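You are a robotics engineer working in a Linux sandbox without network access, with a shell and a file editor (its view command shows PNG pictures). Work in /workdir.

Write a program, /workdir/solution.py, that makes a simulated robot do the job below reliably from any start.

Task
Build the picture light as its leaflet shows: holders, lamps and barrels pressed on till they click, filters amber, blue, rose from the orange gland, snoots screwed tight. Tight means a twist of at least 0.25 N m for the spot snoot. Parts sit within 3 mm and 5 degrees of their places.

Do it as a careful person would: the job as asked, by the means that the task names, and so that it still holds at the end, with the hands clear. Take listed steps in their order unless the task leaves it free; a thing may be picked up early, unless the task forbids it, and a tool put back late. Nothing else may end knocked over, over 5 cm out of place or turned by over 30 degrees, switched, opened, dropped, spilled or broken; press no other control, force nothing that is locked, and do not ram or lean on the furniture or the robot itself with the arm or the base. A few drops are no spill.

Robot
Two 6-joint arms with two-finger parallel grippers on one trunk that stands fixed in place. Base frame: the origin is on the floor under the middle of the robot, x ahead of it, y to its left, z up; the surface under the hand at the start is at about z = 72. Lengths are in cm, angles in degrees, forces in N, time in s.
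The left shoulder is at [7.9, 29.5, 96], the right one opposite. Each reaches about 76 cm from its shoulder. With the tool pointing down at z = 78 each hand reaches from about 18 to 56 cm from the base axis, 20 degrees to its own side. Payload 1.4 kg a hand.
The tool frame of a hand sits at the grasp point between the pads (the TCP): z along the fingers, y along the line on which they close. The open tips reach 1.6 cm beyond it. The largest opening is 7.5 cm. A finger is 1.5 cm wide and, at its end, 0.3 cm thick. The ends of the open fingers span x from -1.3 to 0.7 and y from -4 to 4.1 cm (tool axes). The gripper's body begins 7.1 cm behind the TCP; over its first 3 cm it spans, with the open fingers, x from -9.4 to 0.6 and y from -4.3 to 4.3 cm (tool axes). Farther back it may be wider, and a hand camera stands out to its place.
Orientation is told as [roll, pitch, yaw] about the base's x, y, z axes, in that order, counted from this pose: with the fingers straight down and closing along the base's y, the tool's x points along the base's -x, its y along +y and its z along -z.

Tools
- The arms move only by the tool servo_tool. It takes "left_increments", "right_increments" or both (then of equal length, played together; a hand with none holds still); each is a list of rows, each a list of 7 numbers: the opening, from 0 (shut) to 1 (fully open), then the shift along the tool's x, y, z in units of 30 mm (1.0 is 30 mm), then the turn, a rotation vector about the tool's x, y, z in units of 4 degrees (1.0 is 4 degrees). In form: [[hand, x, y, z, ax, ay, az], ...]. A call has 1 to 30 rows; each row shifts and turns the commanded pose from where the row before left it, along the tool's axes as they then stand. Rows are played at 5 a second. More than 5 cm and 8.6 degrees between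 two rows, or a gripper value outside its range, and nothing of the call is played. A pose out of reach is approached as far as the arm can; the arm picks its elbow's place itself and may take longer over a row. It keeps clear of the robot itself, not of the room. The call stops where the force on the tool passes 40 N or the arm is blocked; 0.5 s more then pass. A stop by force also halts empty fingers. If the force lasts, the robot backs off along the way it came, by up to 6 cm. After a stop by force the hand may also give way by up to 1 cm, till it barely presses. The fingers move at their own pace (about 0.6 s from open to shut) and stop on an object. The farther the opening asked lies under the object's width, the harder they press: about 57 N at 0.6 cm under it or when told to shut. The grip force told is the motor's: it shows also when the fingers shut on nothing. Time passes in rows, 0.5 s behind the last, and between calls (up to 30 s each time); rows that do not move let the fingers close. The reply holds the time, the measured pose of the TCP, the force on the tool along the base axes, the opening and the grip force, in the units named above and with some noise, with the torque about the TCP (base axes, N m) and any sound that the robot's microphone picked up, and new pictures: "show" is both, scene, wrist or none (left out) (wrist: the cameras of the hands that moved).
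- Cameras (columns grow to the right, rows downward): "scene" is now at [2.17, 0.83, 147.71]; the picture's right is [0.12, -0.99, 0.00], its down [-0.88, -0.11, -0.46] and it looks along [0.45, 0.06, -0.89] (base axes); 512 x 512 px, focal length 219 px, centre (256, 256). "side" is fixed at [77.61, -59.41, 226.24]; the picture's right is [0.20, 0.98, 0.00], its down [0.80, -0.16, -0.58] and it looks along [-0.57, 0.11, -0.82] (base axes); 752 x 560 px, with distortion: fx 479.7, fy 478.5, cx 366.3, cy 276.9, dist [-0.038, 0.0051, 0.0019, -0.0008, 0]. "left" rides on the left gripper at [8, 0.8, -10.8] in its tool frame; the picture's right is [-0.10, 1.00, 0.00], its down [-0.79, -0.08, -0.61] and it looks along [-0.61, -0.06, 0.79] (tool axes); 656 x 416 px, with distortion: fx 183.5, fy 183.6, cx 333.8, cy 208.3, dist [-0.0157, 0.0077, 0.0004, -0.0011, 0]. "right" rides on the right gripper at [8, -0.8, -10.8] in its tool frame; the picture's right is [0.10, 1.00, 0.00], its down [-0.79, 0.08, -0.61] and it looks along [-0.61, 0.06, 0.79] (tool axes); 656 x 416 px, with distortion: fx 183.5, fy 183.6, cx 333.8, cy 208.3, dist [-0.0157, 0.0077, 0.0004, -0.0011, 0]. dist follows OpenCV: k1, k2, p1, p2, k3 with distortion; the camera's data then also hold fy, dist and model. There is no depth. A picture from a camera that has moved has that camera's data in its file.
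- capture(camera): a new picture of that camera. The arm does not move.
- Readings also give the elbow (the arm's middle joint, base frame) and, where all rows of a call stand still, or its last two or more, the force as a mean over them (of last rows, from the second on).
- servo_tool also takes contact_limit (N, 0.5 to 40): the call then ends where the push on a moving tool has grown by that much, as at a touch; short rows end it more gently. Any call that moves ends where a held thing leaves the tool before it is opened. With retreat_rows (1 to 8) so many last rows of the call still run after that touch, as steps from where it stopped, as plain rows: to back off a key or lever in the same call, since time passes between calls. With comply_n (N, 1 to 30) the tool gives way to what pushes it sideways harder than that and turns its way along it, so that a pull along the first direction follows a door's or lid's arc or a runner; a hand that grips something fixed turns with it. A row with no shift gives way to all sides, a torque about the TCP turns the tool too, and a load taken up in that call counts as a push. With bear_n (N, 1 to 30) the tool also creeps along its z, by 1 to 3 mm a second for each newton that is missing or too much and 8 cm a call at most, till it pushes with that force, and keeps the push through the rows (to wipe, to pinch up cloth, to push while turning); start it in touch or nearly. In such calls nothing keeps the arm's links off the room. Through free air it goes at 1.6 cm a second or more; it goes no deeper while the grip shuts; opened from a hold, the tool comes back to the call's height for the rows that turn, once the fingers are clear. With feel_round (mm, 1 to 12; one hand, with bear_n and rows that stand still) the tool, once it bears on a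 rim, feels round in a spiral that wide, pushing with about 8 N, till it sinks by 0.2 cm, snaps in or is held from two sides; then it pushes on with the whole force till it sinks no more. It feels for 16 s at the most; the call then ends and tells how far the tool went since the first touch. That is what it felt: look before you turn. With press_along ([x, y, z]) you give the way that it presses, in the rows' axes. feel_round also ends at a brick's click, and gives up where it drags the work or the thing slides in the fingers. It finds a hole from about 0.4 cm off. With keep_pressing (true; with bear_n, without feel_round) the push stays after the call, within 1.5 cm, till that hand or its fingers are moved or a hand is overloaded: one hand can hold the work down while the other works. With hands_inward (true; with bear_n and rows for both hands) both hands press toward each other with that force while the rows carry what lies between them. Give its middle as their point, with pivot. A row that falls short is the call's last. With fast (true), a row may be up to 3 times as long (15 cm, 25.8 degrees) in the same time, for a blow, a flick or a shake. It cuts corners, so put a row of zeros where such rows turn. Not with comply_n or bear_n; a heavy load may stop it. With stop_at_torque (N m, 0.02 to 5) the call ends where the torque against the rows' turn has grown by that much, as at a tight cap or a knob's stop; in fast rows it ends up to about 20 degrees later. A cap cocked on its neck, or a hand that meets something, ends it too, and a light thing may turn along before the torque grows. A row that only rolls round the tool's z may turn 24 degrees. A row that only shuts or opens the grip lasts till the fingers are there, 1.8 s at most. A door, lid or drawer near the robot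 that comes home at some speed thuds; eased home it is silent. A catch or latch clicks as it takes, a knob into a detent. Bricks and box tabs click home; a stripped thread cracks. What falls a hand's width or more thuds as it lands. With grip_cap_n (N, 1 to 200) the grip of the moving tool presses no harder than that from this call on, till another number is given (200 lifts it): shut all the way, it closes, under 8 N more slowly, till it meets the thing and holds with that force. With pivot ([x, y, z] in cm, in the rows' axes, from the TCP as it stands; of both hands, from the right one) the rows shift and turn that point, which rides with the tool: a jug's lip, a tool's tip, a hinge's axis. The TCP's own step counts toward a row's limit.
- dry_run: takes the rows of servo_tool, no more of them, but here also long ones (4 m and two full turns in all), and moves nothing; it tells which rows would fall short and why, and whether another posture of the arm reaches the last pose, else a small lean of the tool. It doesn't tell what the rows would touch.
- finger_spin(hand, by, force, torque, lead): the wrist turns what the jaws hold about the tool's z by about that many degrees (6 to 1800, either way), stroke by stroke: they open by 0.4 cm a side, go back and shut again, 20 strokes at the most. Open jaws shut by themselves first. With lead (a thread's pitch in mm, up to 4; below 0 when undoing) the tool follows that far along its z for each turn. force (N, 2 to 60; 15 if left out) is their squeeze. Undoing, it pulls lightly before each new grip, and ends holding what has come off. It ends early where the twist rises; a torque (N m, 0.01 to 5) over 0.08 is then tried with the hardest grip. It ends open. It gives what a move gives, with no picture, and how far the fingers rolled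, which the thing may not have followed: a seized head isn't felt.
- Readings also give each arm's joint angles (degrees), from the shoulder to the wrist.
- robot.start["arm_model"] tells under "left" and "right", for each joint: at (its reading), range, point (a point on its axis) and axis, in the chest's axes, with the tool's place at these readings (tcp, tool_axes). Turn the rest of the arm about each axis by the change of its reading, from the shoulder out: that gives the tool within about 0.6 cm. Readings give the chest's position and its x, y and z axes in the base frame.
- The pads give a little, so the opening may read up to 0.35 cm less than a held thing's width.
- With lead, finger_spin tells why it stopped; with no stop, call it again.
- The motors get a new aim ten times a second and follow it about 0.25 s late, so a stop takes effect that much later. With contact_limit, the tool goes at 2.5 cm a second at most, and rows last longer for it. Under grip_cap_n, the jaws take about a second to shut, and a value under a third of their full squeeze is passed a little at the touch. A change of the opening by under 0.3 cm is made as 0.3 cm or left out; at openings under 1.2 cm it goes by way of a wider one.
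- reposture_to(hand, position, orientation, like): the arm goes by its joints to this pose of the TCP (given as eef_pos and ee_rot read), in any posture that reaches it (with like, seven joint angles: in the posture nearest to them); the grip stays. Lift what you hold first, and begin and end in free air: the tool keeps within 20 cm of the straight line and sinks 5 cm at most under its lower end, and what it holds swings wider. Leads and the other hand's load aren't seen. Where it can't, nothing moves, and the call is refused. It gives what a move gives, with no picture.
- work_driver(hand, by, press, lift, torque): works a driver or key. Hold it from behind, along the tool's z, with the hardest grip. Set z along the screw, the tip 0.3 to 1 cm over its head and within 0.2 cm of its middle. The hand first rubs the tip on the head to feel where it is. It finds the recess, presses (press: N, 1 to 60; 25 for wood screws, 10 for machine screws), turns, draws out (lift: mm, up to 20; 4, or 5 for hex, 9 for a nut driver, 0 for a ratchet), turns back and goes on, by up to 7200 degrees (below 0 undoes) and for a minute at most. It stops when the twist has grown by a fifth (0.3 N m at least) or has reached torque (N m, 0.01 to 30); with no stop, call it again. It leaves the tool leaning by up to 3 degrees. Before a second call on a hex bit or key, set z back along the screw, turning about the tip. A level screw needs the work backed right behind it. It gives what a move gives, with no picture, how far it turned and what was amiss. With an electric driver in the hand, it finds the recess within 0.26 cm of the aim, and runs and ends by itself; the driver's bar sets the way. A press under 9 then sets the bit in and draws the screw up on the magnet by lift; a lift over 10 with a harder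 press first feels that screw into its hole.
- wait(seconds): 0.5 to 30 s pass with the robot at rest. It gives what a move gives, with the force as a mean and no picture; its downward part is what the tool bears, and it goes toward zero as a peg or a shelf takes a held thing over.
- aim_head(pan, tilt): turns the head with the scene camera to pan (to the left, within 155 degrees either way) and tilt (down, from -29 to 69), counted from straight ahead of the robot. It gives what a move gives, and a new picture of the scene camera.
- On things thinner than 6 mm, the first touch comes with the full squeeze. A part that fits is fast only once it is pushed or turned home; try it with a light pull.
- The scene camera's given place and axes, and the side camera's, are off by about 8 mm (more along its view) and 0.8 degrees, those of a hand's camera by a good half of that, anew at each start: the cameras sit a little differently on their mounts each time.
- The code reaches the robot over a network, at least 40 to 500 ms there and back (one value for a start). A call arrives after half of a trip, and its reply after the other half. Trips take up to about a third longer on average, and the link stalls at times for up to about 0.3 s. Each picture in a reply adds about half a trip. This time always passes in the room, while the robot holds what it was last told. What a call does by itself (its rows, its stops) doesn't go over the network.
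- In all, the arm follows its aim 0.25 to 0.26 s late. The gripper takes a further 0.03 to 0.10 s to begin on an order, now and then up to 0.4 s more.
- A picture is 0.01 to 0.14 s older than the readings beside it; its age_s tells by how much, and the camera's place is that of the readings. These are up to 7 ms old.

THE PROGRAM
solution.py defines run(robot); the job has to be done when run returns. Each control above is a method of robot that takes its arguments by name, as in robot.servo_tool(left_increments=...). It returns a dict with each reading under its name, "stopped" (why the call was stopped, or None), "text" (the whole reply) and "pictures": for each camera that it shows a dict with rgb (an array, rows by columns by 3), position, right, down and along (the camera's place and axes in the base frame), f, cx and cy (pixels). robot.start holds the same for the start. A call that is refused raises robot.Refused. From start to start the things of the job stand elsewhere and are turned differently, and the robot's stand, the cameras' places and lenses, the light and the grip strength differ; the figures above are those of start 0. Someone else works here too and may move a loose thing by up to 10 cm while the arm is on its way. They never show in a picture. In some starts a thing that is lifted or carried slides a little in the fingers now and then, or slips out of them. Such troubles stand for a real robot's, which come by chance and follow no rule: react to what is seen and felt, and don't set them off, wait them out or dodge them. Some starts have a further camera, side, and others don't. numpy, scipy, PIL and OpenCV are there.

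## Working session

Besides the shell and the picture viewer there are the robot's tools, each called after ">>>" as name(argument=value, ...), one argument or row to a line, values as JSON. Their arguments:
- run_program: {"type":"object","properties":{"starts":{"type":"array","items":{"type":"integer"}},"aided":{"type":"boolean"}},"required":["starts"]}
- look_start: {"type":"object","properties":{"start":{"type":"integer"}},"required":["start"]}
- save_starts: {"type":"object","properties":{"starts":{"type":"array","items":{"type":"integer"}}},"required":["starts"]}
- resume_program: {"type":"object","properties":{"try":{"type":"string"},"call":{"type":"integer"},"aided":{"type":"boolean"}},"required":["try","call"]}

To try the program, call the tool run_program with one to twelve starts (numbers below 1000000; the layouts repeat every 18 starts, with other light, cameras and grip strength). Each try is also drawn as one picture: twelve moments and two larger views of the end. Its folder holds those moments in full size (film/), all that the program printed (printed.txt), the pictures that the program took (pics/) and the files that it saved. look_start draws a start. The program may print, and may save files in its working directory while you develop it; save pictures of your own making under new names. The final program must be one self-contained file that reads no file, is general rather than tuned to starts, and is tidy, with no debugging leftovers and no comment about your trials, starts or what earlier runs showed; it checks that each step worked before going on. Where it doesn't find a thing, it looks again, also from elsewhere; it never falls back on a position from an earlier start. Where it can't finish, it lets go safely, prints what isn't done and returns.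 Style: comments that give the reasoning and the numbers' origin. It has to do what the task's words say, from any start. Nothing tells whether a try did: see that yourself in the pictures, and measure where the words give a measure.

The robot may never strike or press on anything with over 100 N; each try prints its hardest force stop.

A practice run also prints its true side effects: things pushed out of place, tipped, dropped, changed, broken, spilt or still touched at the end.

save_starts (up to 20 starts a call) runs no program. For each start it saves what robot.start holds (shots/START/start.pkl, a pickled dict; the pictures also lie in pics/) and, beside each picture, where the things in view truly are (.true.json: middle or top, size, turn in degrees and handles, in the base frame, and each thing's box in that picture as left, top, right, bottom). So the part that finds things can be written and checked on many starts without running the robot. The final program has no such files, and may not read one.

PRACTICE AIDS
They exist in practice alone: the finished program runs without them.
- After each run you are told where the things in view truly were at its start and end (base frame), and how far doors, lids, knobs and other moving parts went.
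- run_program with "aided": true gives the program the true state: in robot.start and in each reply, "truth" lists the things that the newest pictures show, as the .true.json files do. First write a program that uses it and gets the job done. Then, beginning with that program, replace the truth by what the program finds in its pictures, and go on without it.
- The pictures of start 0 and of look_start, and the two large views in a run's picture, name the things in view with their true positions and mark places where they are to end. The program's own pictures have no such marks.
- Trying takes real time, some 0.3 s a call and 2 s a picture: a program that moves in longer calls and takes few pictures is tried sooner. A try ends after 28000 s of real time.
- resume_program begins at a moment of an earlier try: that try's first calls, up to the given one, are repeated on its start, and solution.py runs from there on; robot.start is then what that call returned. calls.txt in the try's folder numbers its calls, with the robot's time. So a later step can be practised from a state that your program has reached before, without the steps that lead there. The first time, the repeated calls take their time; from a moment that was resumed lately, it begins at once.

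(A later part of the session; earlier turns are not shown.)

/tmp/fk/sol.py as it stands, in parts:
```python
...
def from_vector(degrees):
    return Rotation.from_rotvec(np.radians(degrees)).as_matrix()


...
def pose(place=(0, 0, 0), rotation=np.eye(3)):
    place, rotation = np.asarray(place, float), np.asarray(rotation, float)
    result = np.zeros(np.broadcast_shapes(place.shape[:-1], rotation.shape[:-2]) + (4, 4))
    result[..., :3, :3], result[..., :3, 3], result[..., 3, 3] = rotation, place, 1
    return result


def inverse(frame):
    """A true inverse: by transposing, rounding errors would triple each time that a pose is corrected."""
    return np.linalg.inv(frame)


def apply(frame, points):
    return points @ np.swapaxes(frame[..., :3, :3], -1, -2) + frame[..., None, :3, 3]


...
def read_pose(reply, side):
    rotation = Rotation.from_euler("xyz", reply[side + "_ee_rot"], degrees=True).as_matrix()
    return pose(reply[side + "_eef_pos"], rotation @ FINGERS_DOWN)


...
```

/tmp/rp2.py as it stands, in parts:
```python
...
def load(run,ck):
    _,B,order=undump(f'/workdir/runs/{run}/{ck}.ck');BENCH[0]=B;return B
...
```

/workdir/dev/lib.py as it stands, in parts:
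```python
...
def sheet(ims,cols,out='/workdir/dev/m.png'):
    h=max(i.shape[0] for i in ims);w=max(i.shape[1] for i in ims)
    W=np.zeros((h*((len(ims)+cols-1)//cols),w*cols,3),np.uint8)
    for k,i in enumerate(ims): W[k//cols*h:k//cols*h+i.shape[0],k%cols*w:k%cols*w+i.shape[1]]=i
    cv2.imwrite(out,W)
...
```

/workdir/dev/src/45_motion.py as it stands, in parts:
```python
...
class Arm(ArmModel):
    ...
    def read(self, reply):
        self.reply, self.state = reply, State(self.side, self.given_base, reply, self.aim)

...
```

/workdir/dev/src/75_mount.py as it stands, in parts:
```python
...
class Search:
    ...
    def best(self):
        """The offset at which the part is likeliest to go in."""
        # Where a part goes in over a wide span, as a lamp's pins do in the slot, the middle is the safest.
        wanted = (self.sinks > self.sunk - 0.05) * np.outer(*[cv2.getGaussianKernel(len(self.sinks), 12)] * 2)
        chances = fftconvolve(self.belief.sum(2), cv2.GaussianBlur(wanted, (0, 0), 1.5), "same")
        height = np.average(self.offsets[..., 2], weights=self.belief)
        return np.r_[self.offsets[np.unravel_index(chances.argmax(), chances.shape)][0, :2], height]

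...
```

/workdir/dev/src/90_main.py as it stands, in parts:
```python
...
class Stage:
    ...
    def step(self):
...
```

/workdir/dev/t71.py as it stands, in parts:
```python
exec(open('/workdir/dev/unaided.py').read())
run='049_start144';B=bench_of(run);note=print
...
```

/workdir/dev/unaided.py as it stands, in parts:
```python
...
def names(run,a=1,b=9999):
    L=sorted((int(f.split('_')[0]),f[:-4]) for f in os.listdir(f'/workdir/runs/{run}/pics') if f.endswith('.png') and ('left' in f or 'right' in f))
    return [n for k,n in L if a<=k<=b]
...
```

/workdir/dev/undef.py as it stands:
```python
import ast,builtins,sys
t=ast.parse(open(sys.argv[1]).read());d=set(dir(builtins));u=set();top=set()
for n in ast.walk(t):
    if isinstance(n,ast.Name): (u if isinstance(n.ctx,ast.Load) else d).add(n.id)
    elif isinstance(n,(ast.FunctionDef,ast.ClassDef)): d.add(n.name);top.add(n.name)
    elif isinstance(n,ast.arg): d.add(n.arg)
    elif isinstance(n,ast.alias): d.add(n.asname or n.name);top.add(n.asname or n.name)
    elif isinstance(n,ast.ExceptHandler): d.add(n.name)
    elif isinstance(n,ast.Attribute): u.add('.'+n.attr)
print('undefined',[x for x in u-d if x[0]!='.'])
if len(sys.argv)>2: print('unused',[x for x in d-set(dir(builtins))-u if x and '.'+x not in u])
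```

View /workdir/runs/056_start164/film.png

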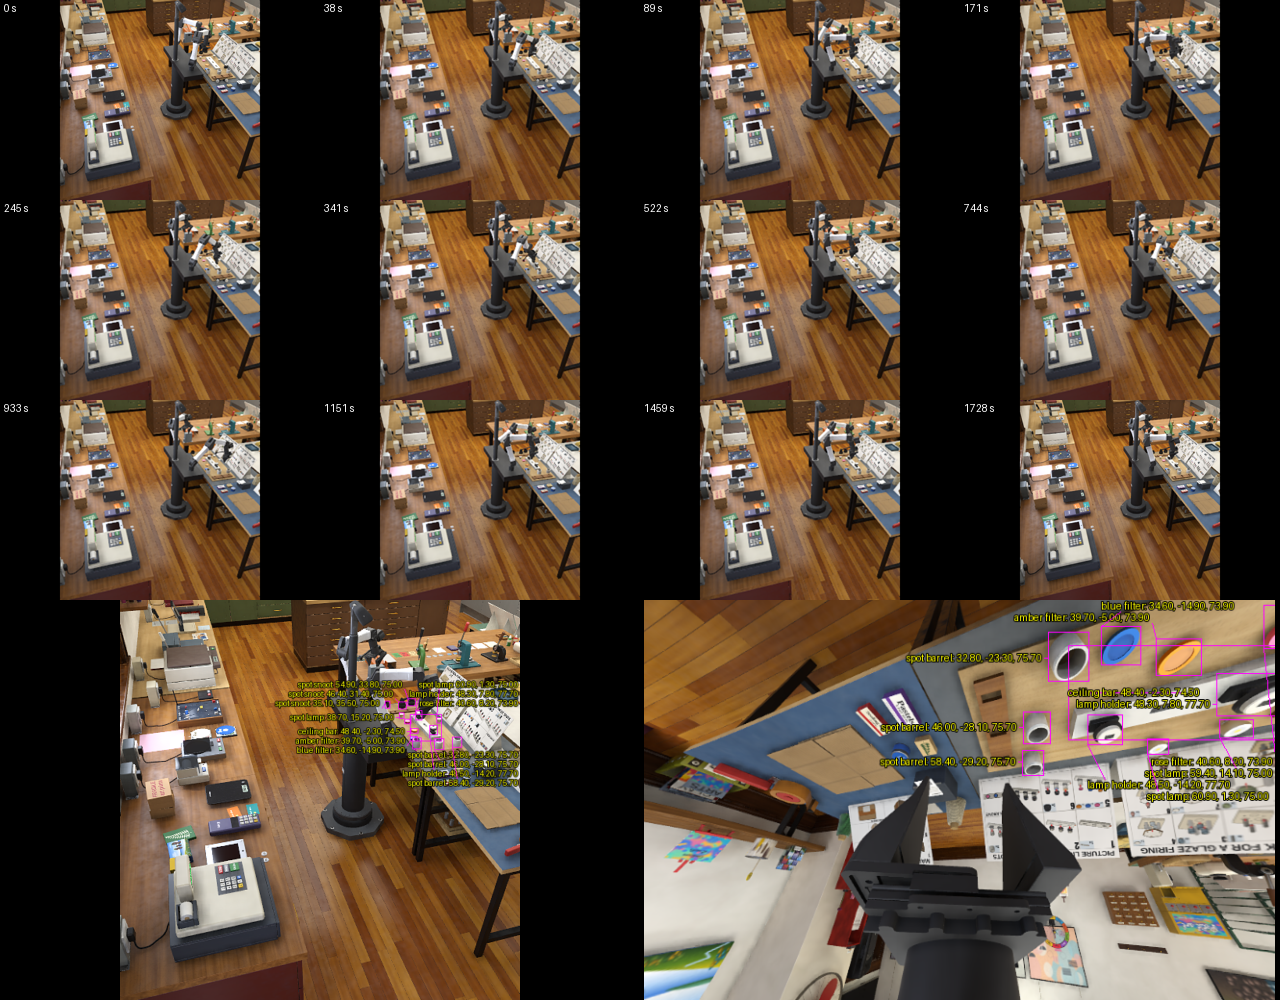

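View /workdir/runs/056_start163/film.png

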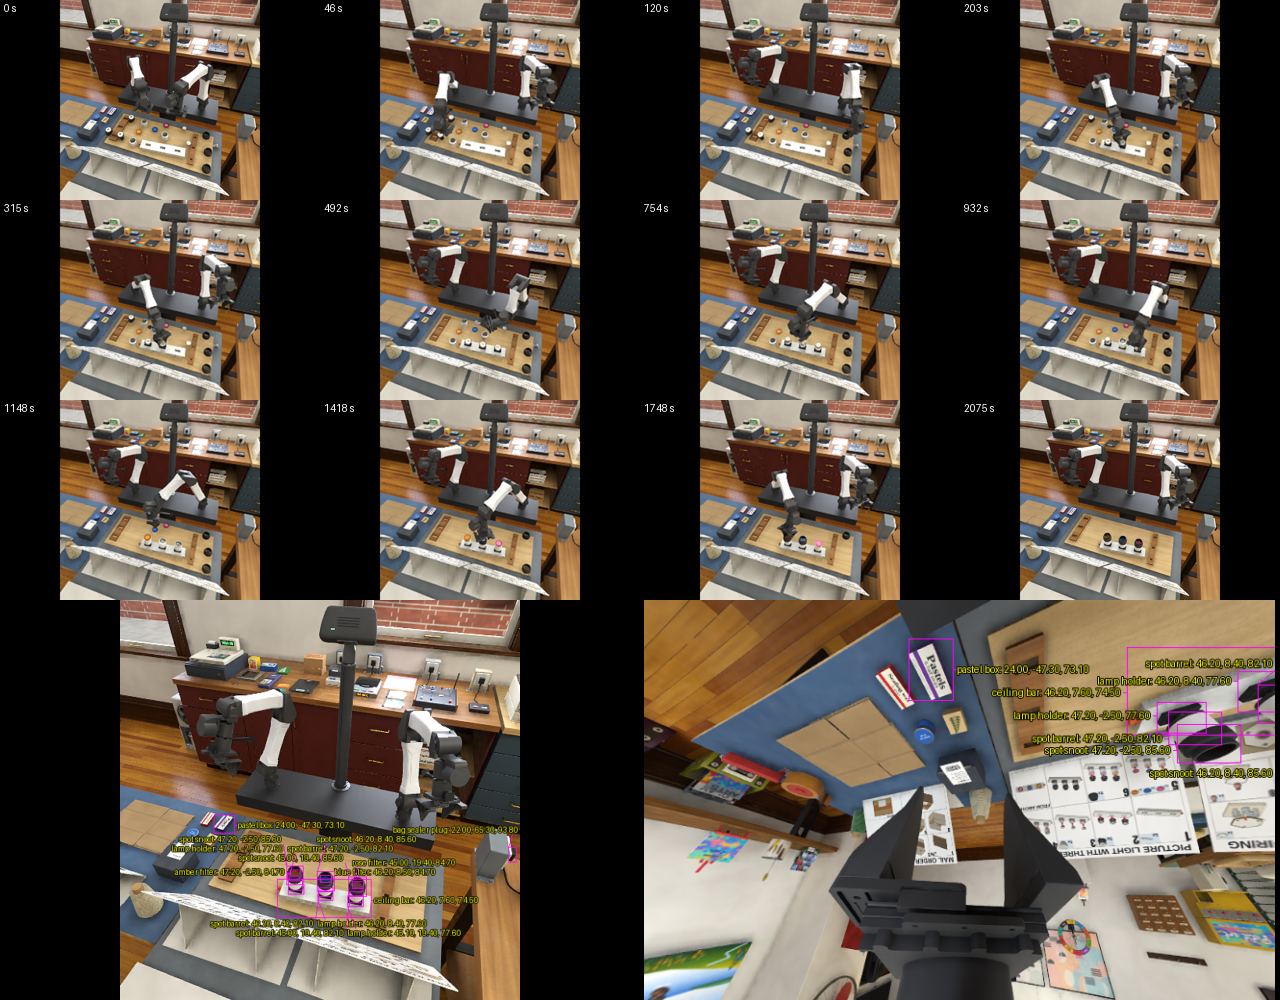

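```bash
cd /workdir; cat > dev/t72.py <<'EOF'
exec(open('/workdir/dev/unaided.py').read())
ims=[]
for n in [156,157,158,159,160,161,162,163,165,166,167]:
    run='056_start%d'%n;N=names(run);k=N[-5]
    im=cv2.imread(f'/workdir/runs/{run}/pics/{k}.png')[0:260,110:550].copy();cv2.putText(im,str(n),(5,20),0,.7,(0,255,255),2);ims.append(im)
sheet(ims,3)
EOF
python3 dev/t72.py; sed -n '395,440p' runs/056_start164/calls.txt | tr '\n' ';' | cut -c1-1500
```

```text
395 701.2 s servo_tool;396 703.1 s servo_tool;397 704.9 s servo_tool;398 705.0 s capture;399 707.0 s servo_tool;400 708.7 s servo_tool;401 710.3 s servo_tool;402 711.9 s servo_tool;403 713.8 s servo_tool;404 715.6 s servo_tool;405 717.5 s servo_tool;406 719.1 s servo_tool;407 720.8 s servo_tool;408 722.4 s servo_tool;409 724.1 s servo_tool;410 725.9 s servo_tool;411 727.8 s servo_tool;412 729.6 s servo_tool;413 731.2 s servo_tool;414 732.9 s servo_tool;415 734.5 s servo_tool;416 736.2 s servo_tool;417 738.0 s servo_tool;418 740.5 s servo_tool;419 742.6 s servo_tool;420 743.4 s reposture_to;421 744.3 s reposture_to;422 747.4 s servo_tool;423 748.2 s reposture_to;424 749.1 s reposture_to;425 752.2 s servo_tool;426 753.1 s reposture_to;427 753.9 s reposture_to;428 756.5 s servo_tool;429 757.3 s reposture_to;430 758.2 s reposture_to;431 760.6 s servo_tool;432 761.5 s reposture_to;433 762.4 s reposture_to;434 764.0 s servo_tool;435 766.8 s servo_tool;436 767.0 s dry_run;437 770.9 s servo_tool;438 771.0 s capture;439 771.3 s dry_run;440 773.3 s servo_tool;
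```

View /workdir/dev/m.png

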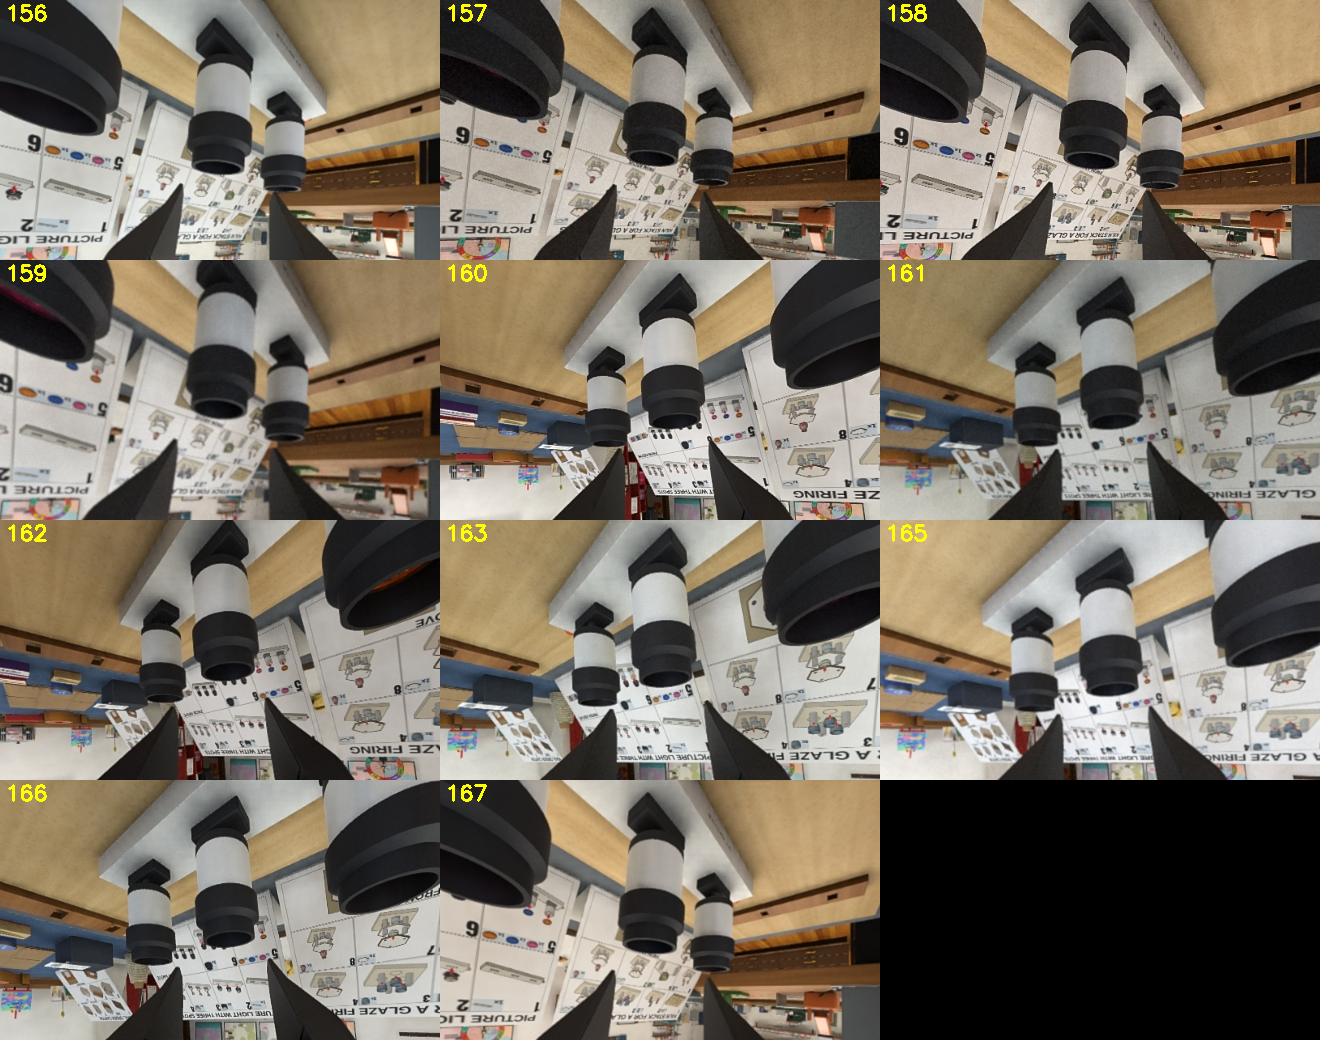

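```bash
cd /workdir; cat > dev/t73.py <<'EOF'
exec(open('/workdir/dev/unaided.py').read())
ims=[]
for n in [156,157,158,159,160,161,162,163,165,166,167]:
    run='056_start%d'%n;N=names(run);best=None
    for k in N[-40:]:
        im=cv2.imread(f'/workdir/runs/{run}/pics/{k}.png');h=cv2.cvtColor(im,cv2.COLOR_BGR2HSV)
        m=(h[...,0]>3)&(h[...,0]<13)&(h[...,1]>190)&(h[...,2]>130);m[260:]=0;m[:,:120]=0;m[:,540:]=0
        g=im.astype(int);white=cv2.dilate(((h[...,1]<30)&(h[...,2]>140)).astype(np.uint8),np.ones((7,7)))>0
        s=(m&white).sum()
        if best is None or s>best[0]: best=(s,im,k)
    im=best[1][0:260,110:550].copy();cv2.putText(im,str(n)+' '+best[2],(5,20),0,.6,(0,255,255),2);ims.append(im)
sheet(ims,3)
run='056_start164';N=names(run);print(len(N))
L=[l.split() for l in open(f'/workdir/runs/{run}/calls.txt')];caps=[(l[0],l[1]) for l in L if l[-1]=='capture']
sel=[(k,c) for k,c in zip(N,caps) if 560<float(c[1])<780];print(len(caps),sel)
ims=[]
for k,c in sel[-12:]:
    im=cv2.imread(f'/workdir/runs/{run}/pics/{k}.png')[20:280,110:550].copy();cv2.putText(im,k+' '+c[1],(5,20),0,.6,(0,255,255),2);ims.append(im)
sheet(ims,3,'/workdir/dev/m2.png')
EOF
python3 dev/t73.py | cut -c1-900
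```

```text
254
254 [('386_left', ('345', '561.8')), ('389_left', ('348', '564.4')), ('395_right', ('353', '598.2')), ('398_right', ('356', '602.1')), ('401_right', ('359', '605.9')), ('406_right', ('363', '642.9')), ('411_right', ('368', '654.2')), ('416_right', ('373', '664.3')), ('419_right', ('376', '669.0')), ('427_right', ('383', '680.2')), ('442_right', ('398', '705.0')), ('484_right', ('438', '771.0')), ('487_right', ('441', '773.4')), ('490_right', ('444', '776.0')), ('493_right', ('447', '778.9'))]
```

View /workdir/dev/m.png

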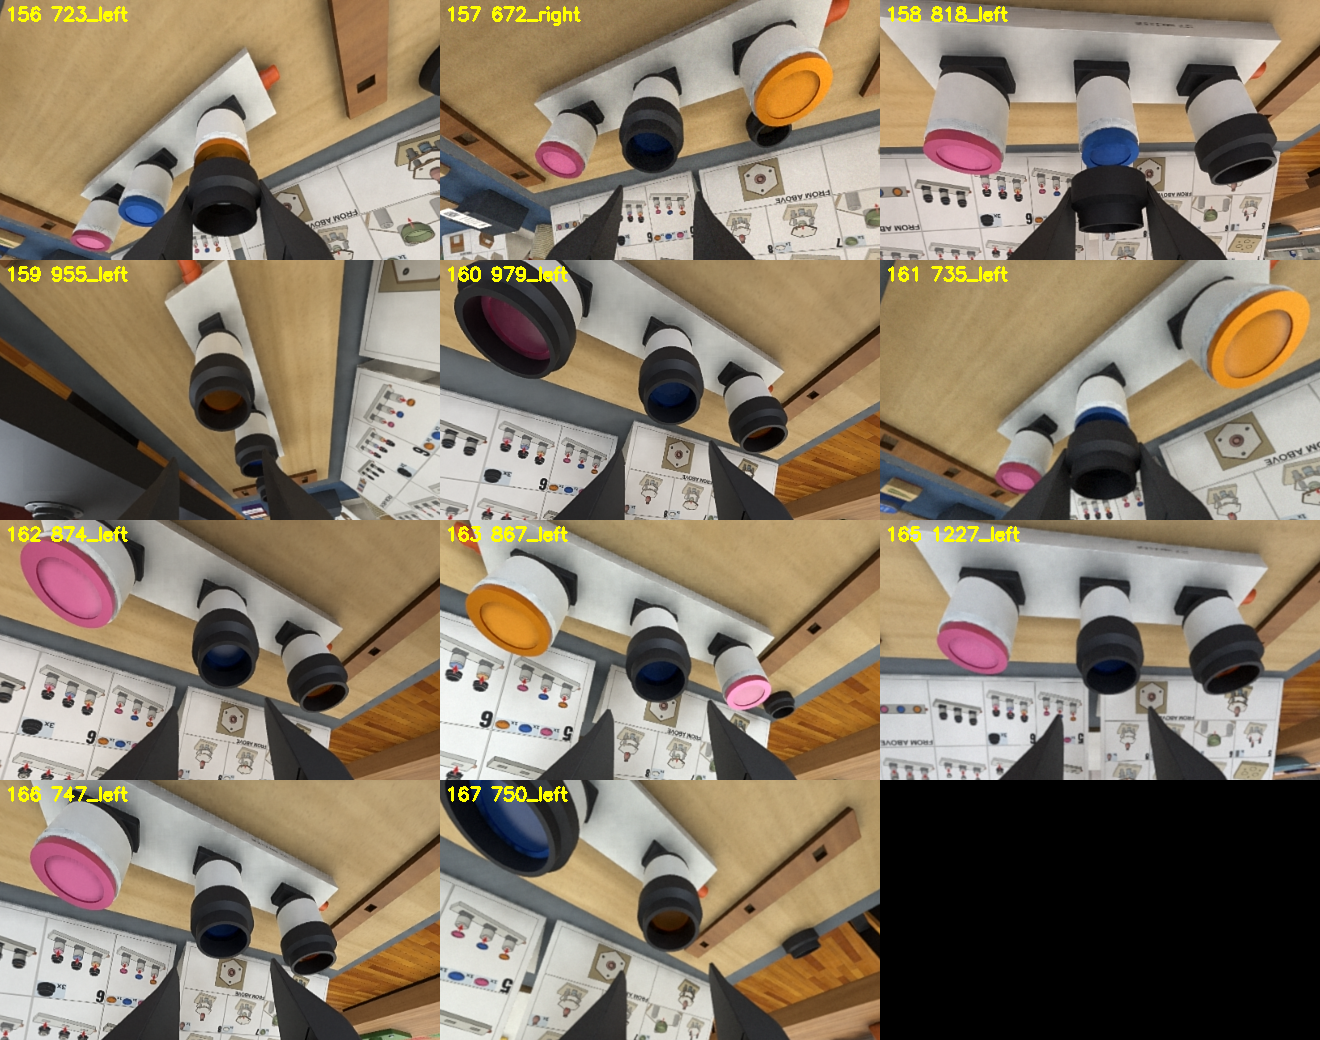

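View /workdir/dev/m2.png

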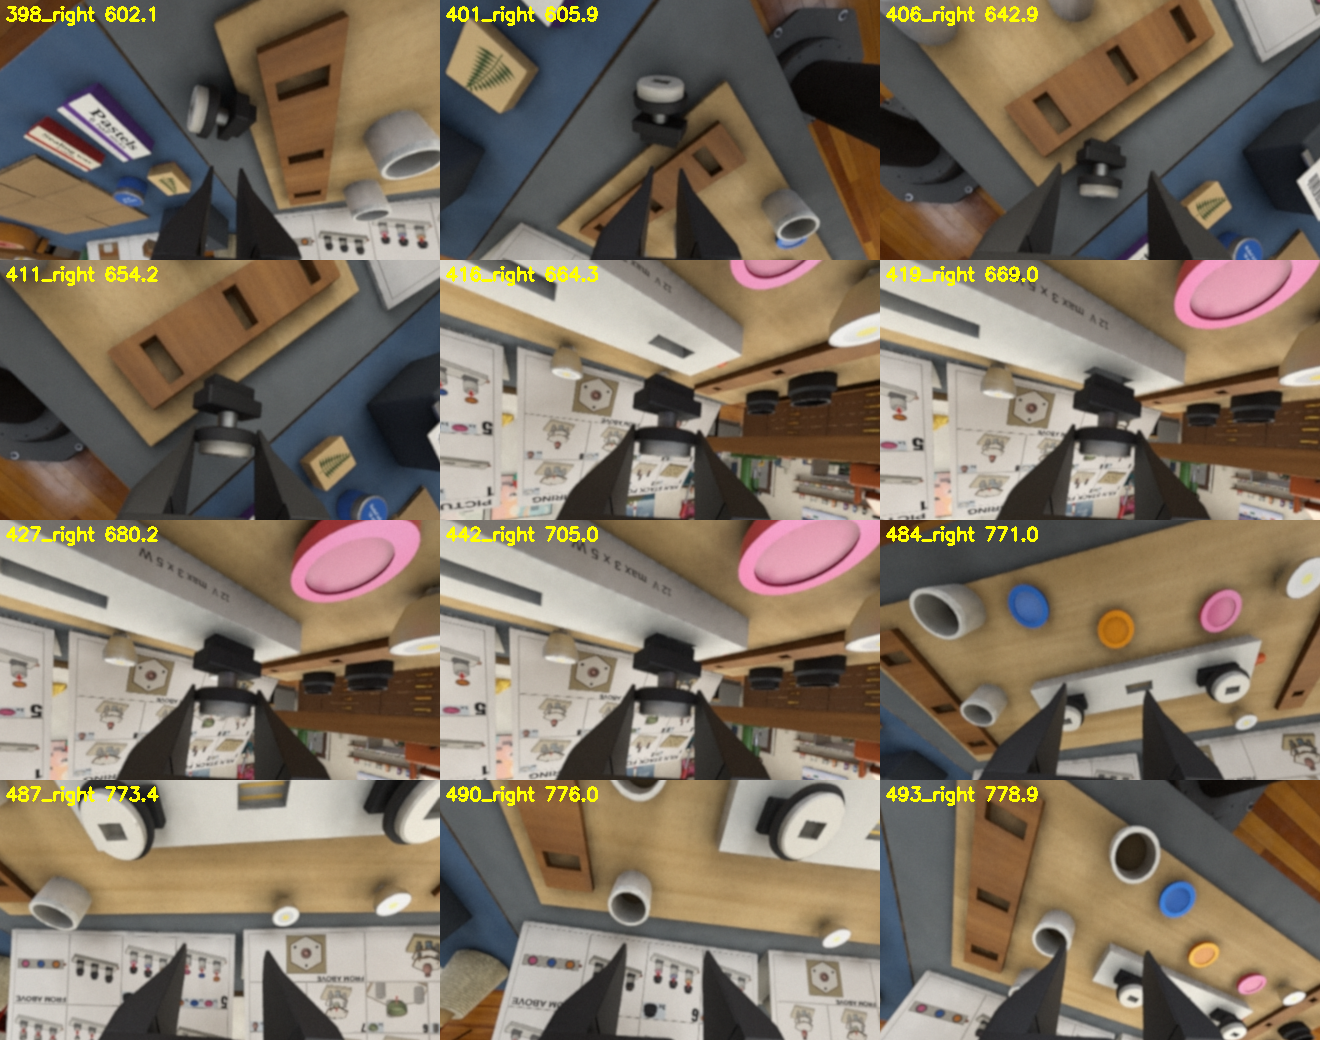

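```bash
cd /workdir; cat > dev/t74.py <<'EOF'
exec(open('/workdir/dev/unaided.py').read())
run='056_start164';N=names(run)
L=[l.split() for l in open(f'/workdir/runs/{run}/calls.txt')];caps=[(l[0],l[1]) for l in L if l[-1]=='capture']
sel=[(k,c) for k,c in zip(N,caps) if 200<float(c[1])<600];print(len(sel))
for j in range(0,len(sel),30):
  ims=[]
  for k,c in sel[j:j+30]:
    im=cv2.resize(cv2.imread(f'/workdir/runs/{run}/pics/{k}.png')[20:290,130:530],None,fx=.72,fy=.72,interpolation=cv2.INTER_AREA);cv2.putText(im,k+' c'+c[0]+' '+c[1],(5,16),0,.5,(0,255,255),2);ims.append(im)
  sheet(ims,5,'/workdir/dev/m%d.png'%(3+j//30))
EOF
python3 dev/t74.py
```

```text
41
```

View /workdir/dev/m3.png

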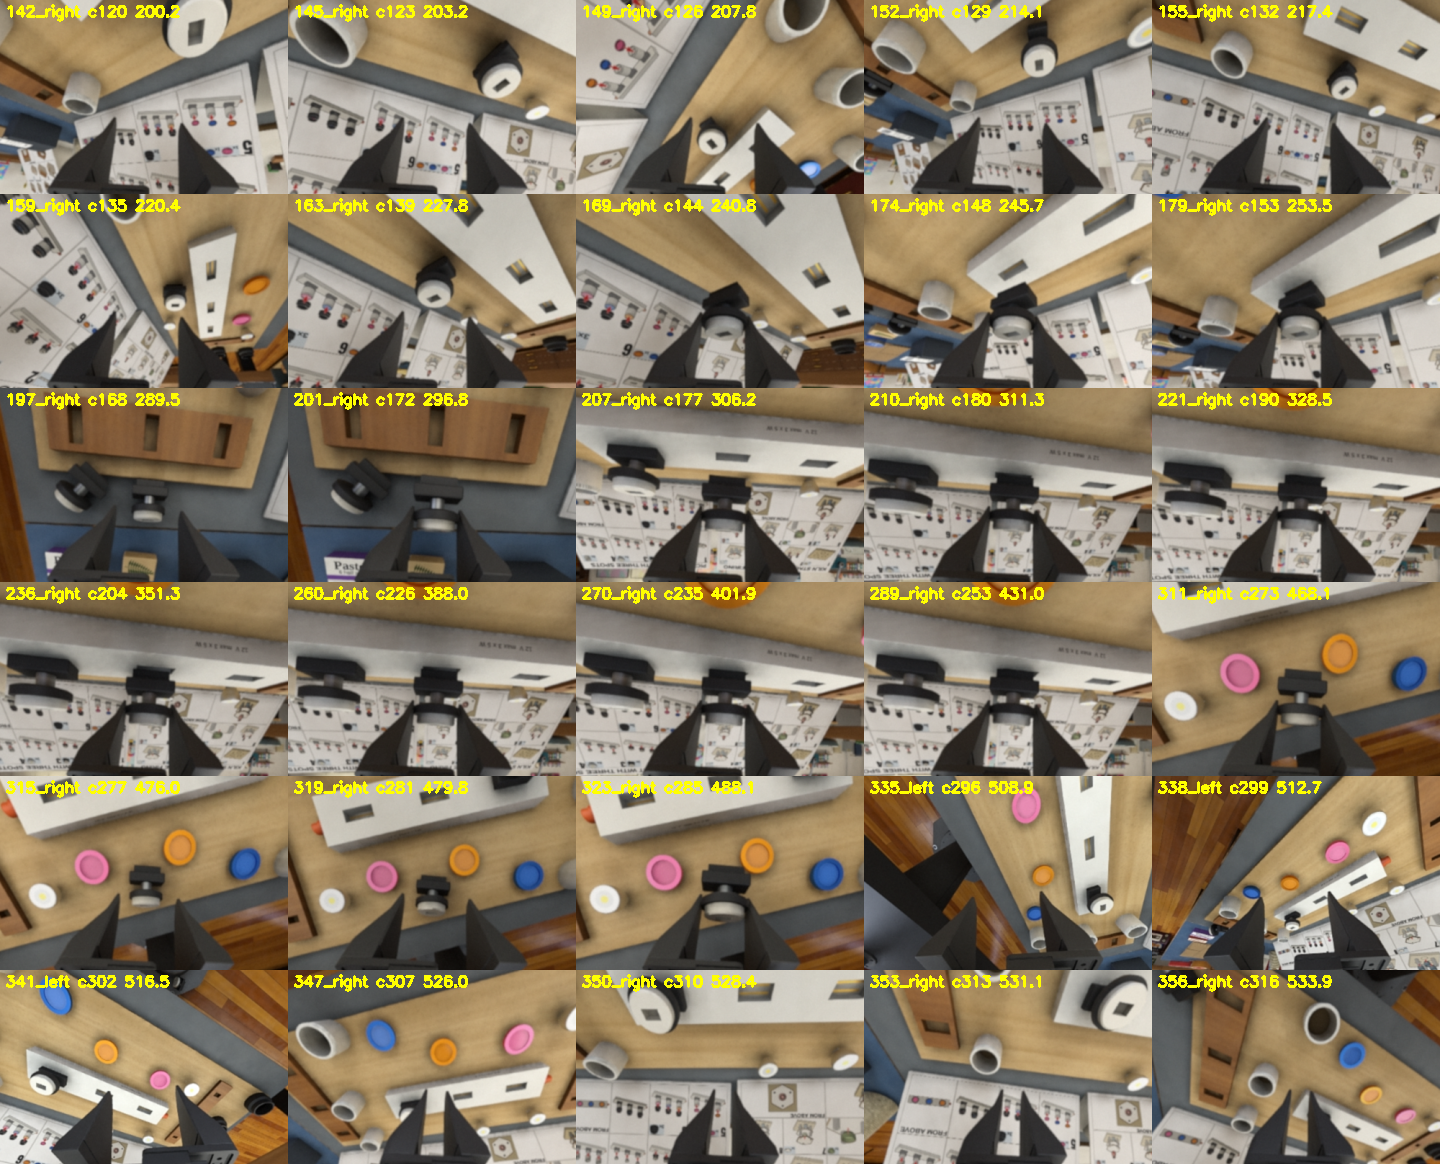

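View /workdir/dev/m4.png

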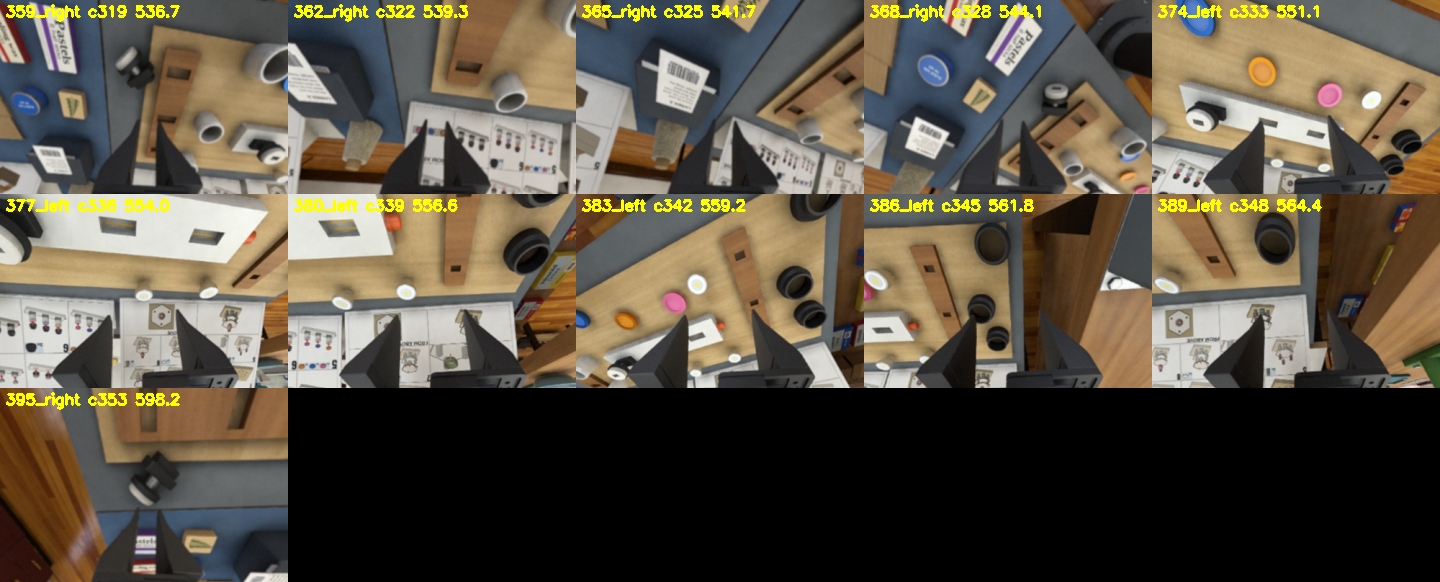

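```bash
cd /workdir; ls runs/*/log.pkl | sed 's/runs.//;s/.log.pkl//' | tail -30 | tr '\n' ' '; grep -n "desk\|\"board\"" dev/src/25_shapes.py | cut -c1-250; sed -n '283,292p' runs/056_start164/calls.txt; cat runs/056_start164/pics/323_right.json | tr -d '\n ' | cut -c1-400; ls runs/056_start164/pics | sed -n '/32[0-9]_/p;/33[0-5]_/p' | tr '\n' ' '
```

```text
045_start107 045_start96 045_start97 045_start98 045_start99 046_start108 046_start109 046_start110 046_start111 046_start112 046_start113 046_start114 046_start115 046_start116 046_start117 046_start118 046_start119 047_start120 047_start121 047_start122 047_start123 047_start124 047_start125 047_start126 047_start127 047_start128 047_start129 047_start130 047_start131 054_start151 21:    "board": [block(79.7, 31.75, -1.2, 0, WOOD), rack(34.5, 6.0, 4.15, 1.78), rack(-25.97, 3.92, 1.76, 1.13)],
22:    "desk": [block(91, 39.5, -2, -1.19, TABLE, at=(1, -1.75)), block(14, 48, -2, -1.2, MAT, at=(50.5, 2.5))],
283 486.1 s servo_tool
284 488.0 s servo_tool
285 488.1 s capture
286 488.5 s dry_run
287 490.7 s servo_tool
288 491.5 s reposture_to
289 492.4 s reposture_to
290 494.0 s servo_tool
291 498.3 s servo_tool
292 498.4 s dry_run
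{"position":[33.56,3.68,94.48],"right":[-0.2161,-0.9763,0.0033],"down":[-0.975,0.2159,0.0521],"along":[-0.0516,0.0081,-0.9987],"f":183.5,"cx":333.8,"cy":208.3,"fy":183.6,"dist":[-0.0157,0.0077,0.0004,-0.0011,0],"model":"radial","age_s":0.022}
323_right.json 323_right.png 335_left.json 335_left.png 
```

```bash
cd /workdir; cat > dev/t75.py <<'EOF'
exec(open('/workdir/dev/unaided.py').read())
tot=np.zeros(4);slips=[]
for f in sorted(glob.glob('/workdir/runs/04[67]_start*/log.pkl'))[int(sys.argv[1])::2]:
    log=pickle.load(open(f,'rb'));board=None;prev=None;t=np.zeros(4)
    for e in log:
        if 'state' in e: board=dict(e['state']['things'])['board']
        r=e['rep']
        if e['fn']=='servo_tool' and prev is not None and board is not None:
            for side in('left','right'):
                rows=e['kw'].get(side+'_increments')
                if rows and prev[side+'_grip_force']>15 and prev[side+'_width']>1.5 and rows[0][0]==0:
                    T=read_pose(prev,side);P=[]
                    for w in rows: T=T@pose(3*np.array(w[1:4]),from_vector(4*np.array(w[4:])));P.append(T[:3,3])
                    P=apply(inverse(board),np.array(P));step=np.linalg.norm(np.array(rows)[:,1:4],axis=1)*3;edge=P[:,1]+21.5
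                    t+=[step.sum(),step[edge<0].sum(),step[edge<4].sum(),step[edge<8].sum()]
                    if 'left the tool' in (r['stopped'] or ''):
                        p=apply(inverse(board),np.array([r[side+'_eef_pos']]))[0];slips.append((f[-11:-8],(p+[0,21.5,0]).round(0).tolist()))
        if 'left_eef_pos' in r: prev=r
    tot+=t;print(f[-11:-8],t.round(0),end=' | ',flush=True)
print();print(tot,slips)
EOF
python3 dev/t75.py 0 > /tmp/a0 2>&1 & python3 dev/t75.py 1 > /tmp/a1 2>&1; wait; cat /tmp/a0 /tmp/a1
```

```text
108 [2277.    0.    0.   12.] | 110 [2705.    0.    0.    1.] | 112 [2587.    0.    0.   26.] | 114 [1179.    0.    0.   25.] | 116 [2114.    0.    0.    6.] | 118 [1927.    0.    0.   28.] | 120 [2247.    0.    0.   33.] | 122 [2790.    0.    0.   10.] | 124 [2028.    0.    0.    0.] | 126 [2126.    0.    0.   11.] | 128 [2526.    0.    0.    1.] | 130 [2189.    0.    9.   44.] | 
[26694.29     0.       8.68   195.64] [('112', [24.0, 8.0, 7.0]), ('118', [45.0, 24.0, 5.0]), ('124', [22.0, 30.0, 18.0])]
109 [2430.    0.    0.   26.] | 111 [3339.    0.    3.   68.] | 113 [2296.    0.    0.    8.] | 115 [3009.    0.    0.  101.] | 117 [2957.    0.    0.   65.] | 119 [2191.    0.    0.    0.] | 121 [2011.    0.    0.   12.] | 123 [2883.    0.    0.    5.] | 125 [2116.    0.    0.    8.] | 127 [1911.    0.    0.   26.] | 129 [2139.    0.   12.   52.] | 131 [2052.    0.    0.    0.] | 
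[29335.75     0.      14.85   371.06] [('131', [-21.0, 13.0, 8.0])]
```

```bash
cd /workdir; cmp solution.py runs/056_start167/solution.py && echo "identical to the tested program"; python3 -m py_compile solution.py && python3 dev/undef.py solution.py; grep -n -E "open\(|pickle|truth|note\(|import (os|sys|time)|start [0-9]+|earlier" solution.py; grep -n "print(" solution.py; wc -l solution.py; rm -rf __pycache__
```

```text
identical to the tested program
undefined []
2734:                print(f"Setback with the {self.kind}: {trouble}.")
2783:            print(f"Setback with a leaning spot: {trouble}.")
2827:    print(f"Not done: {undone}." if undone else "The picture light is built.")
2827 solution.py
```

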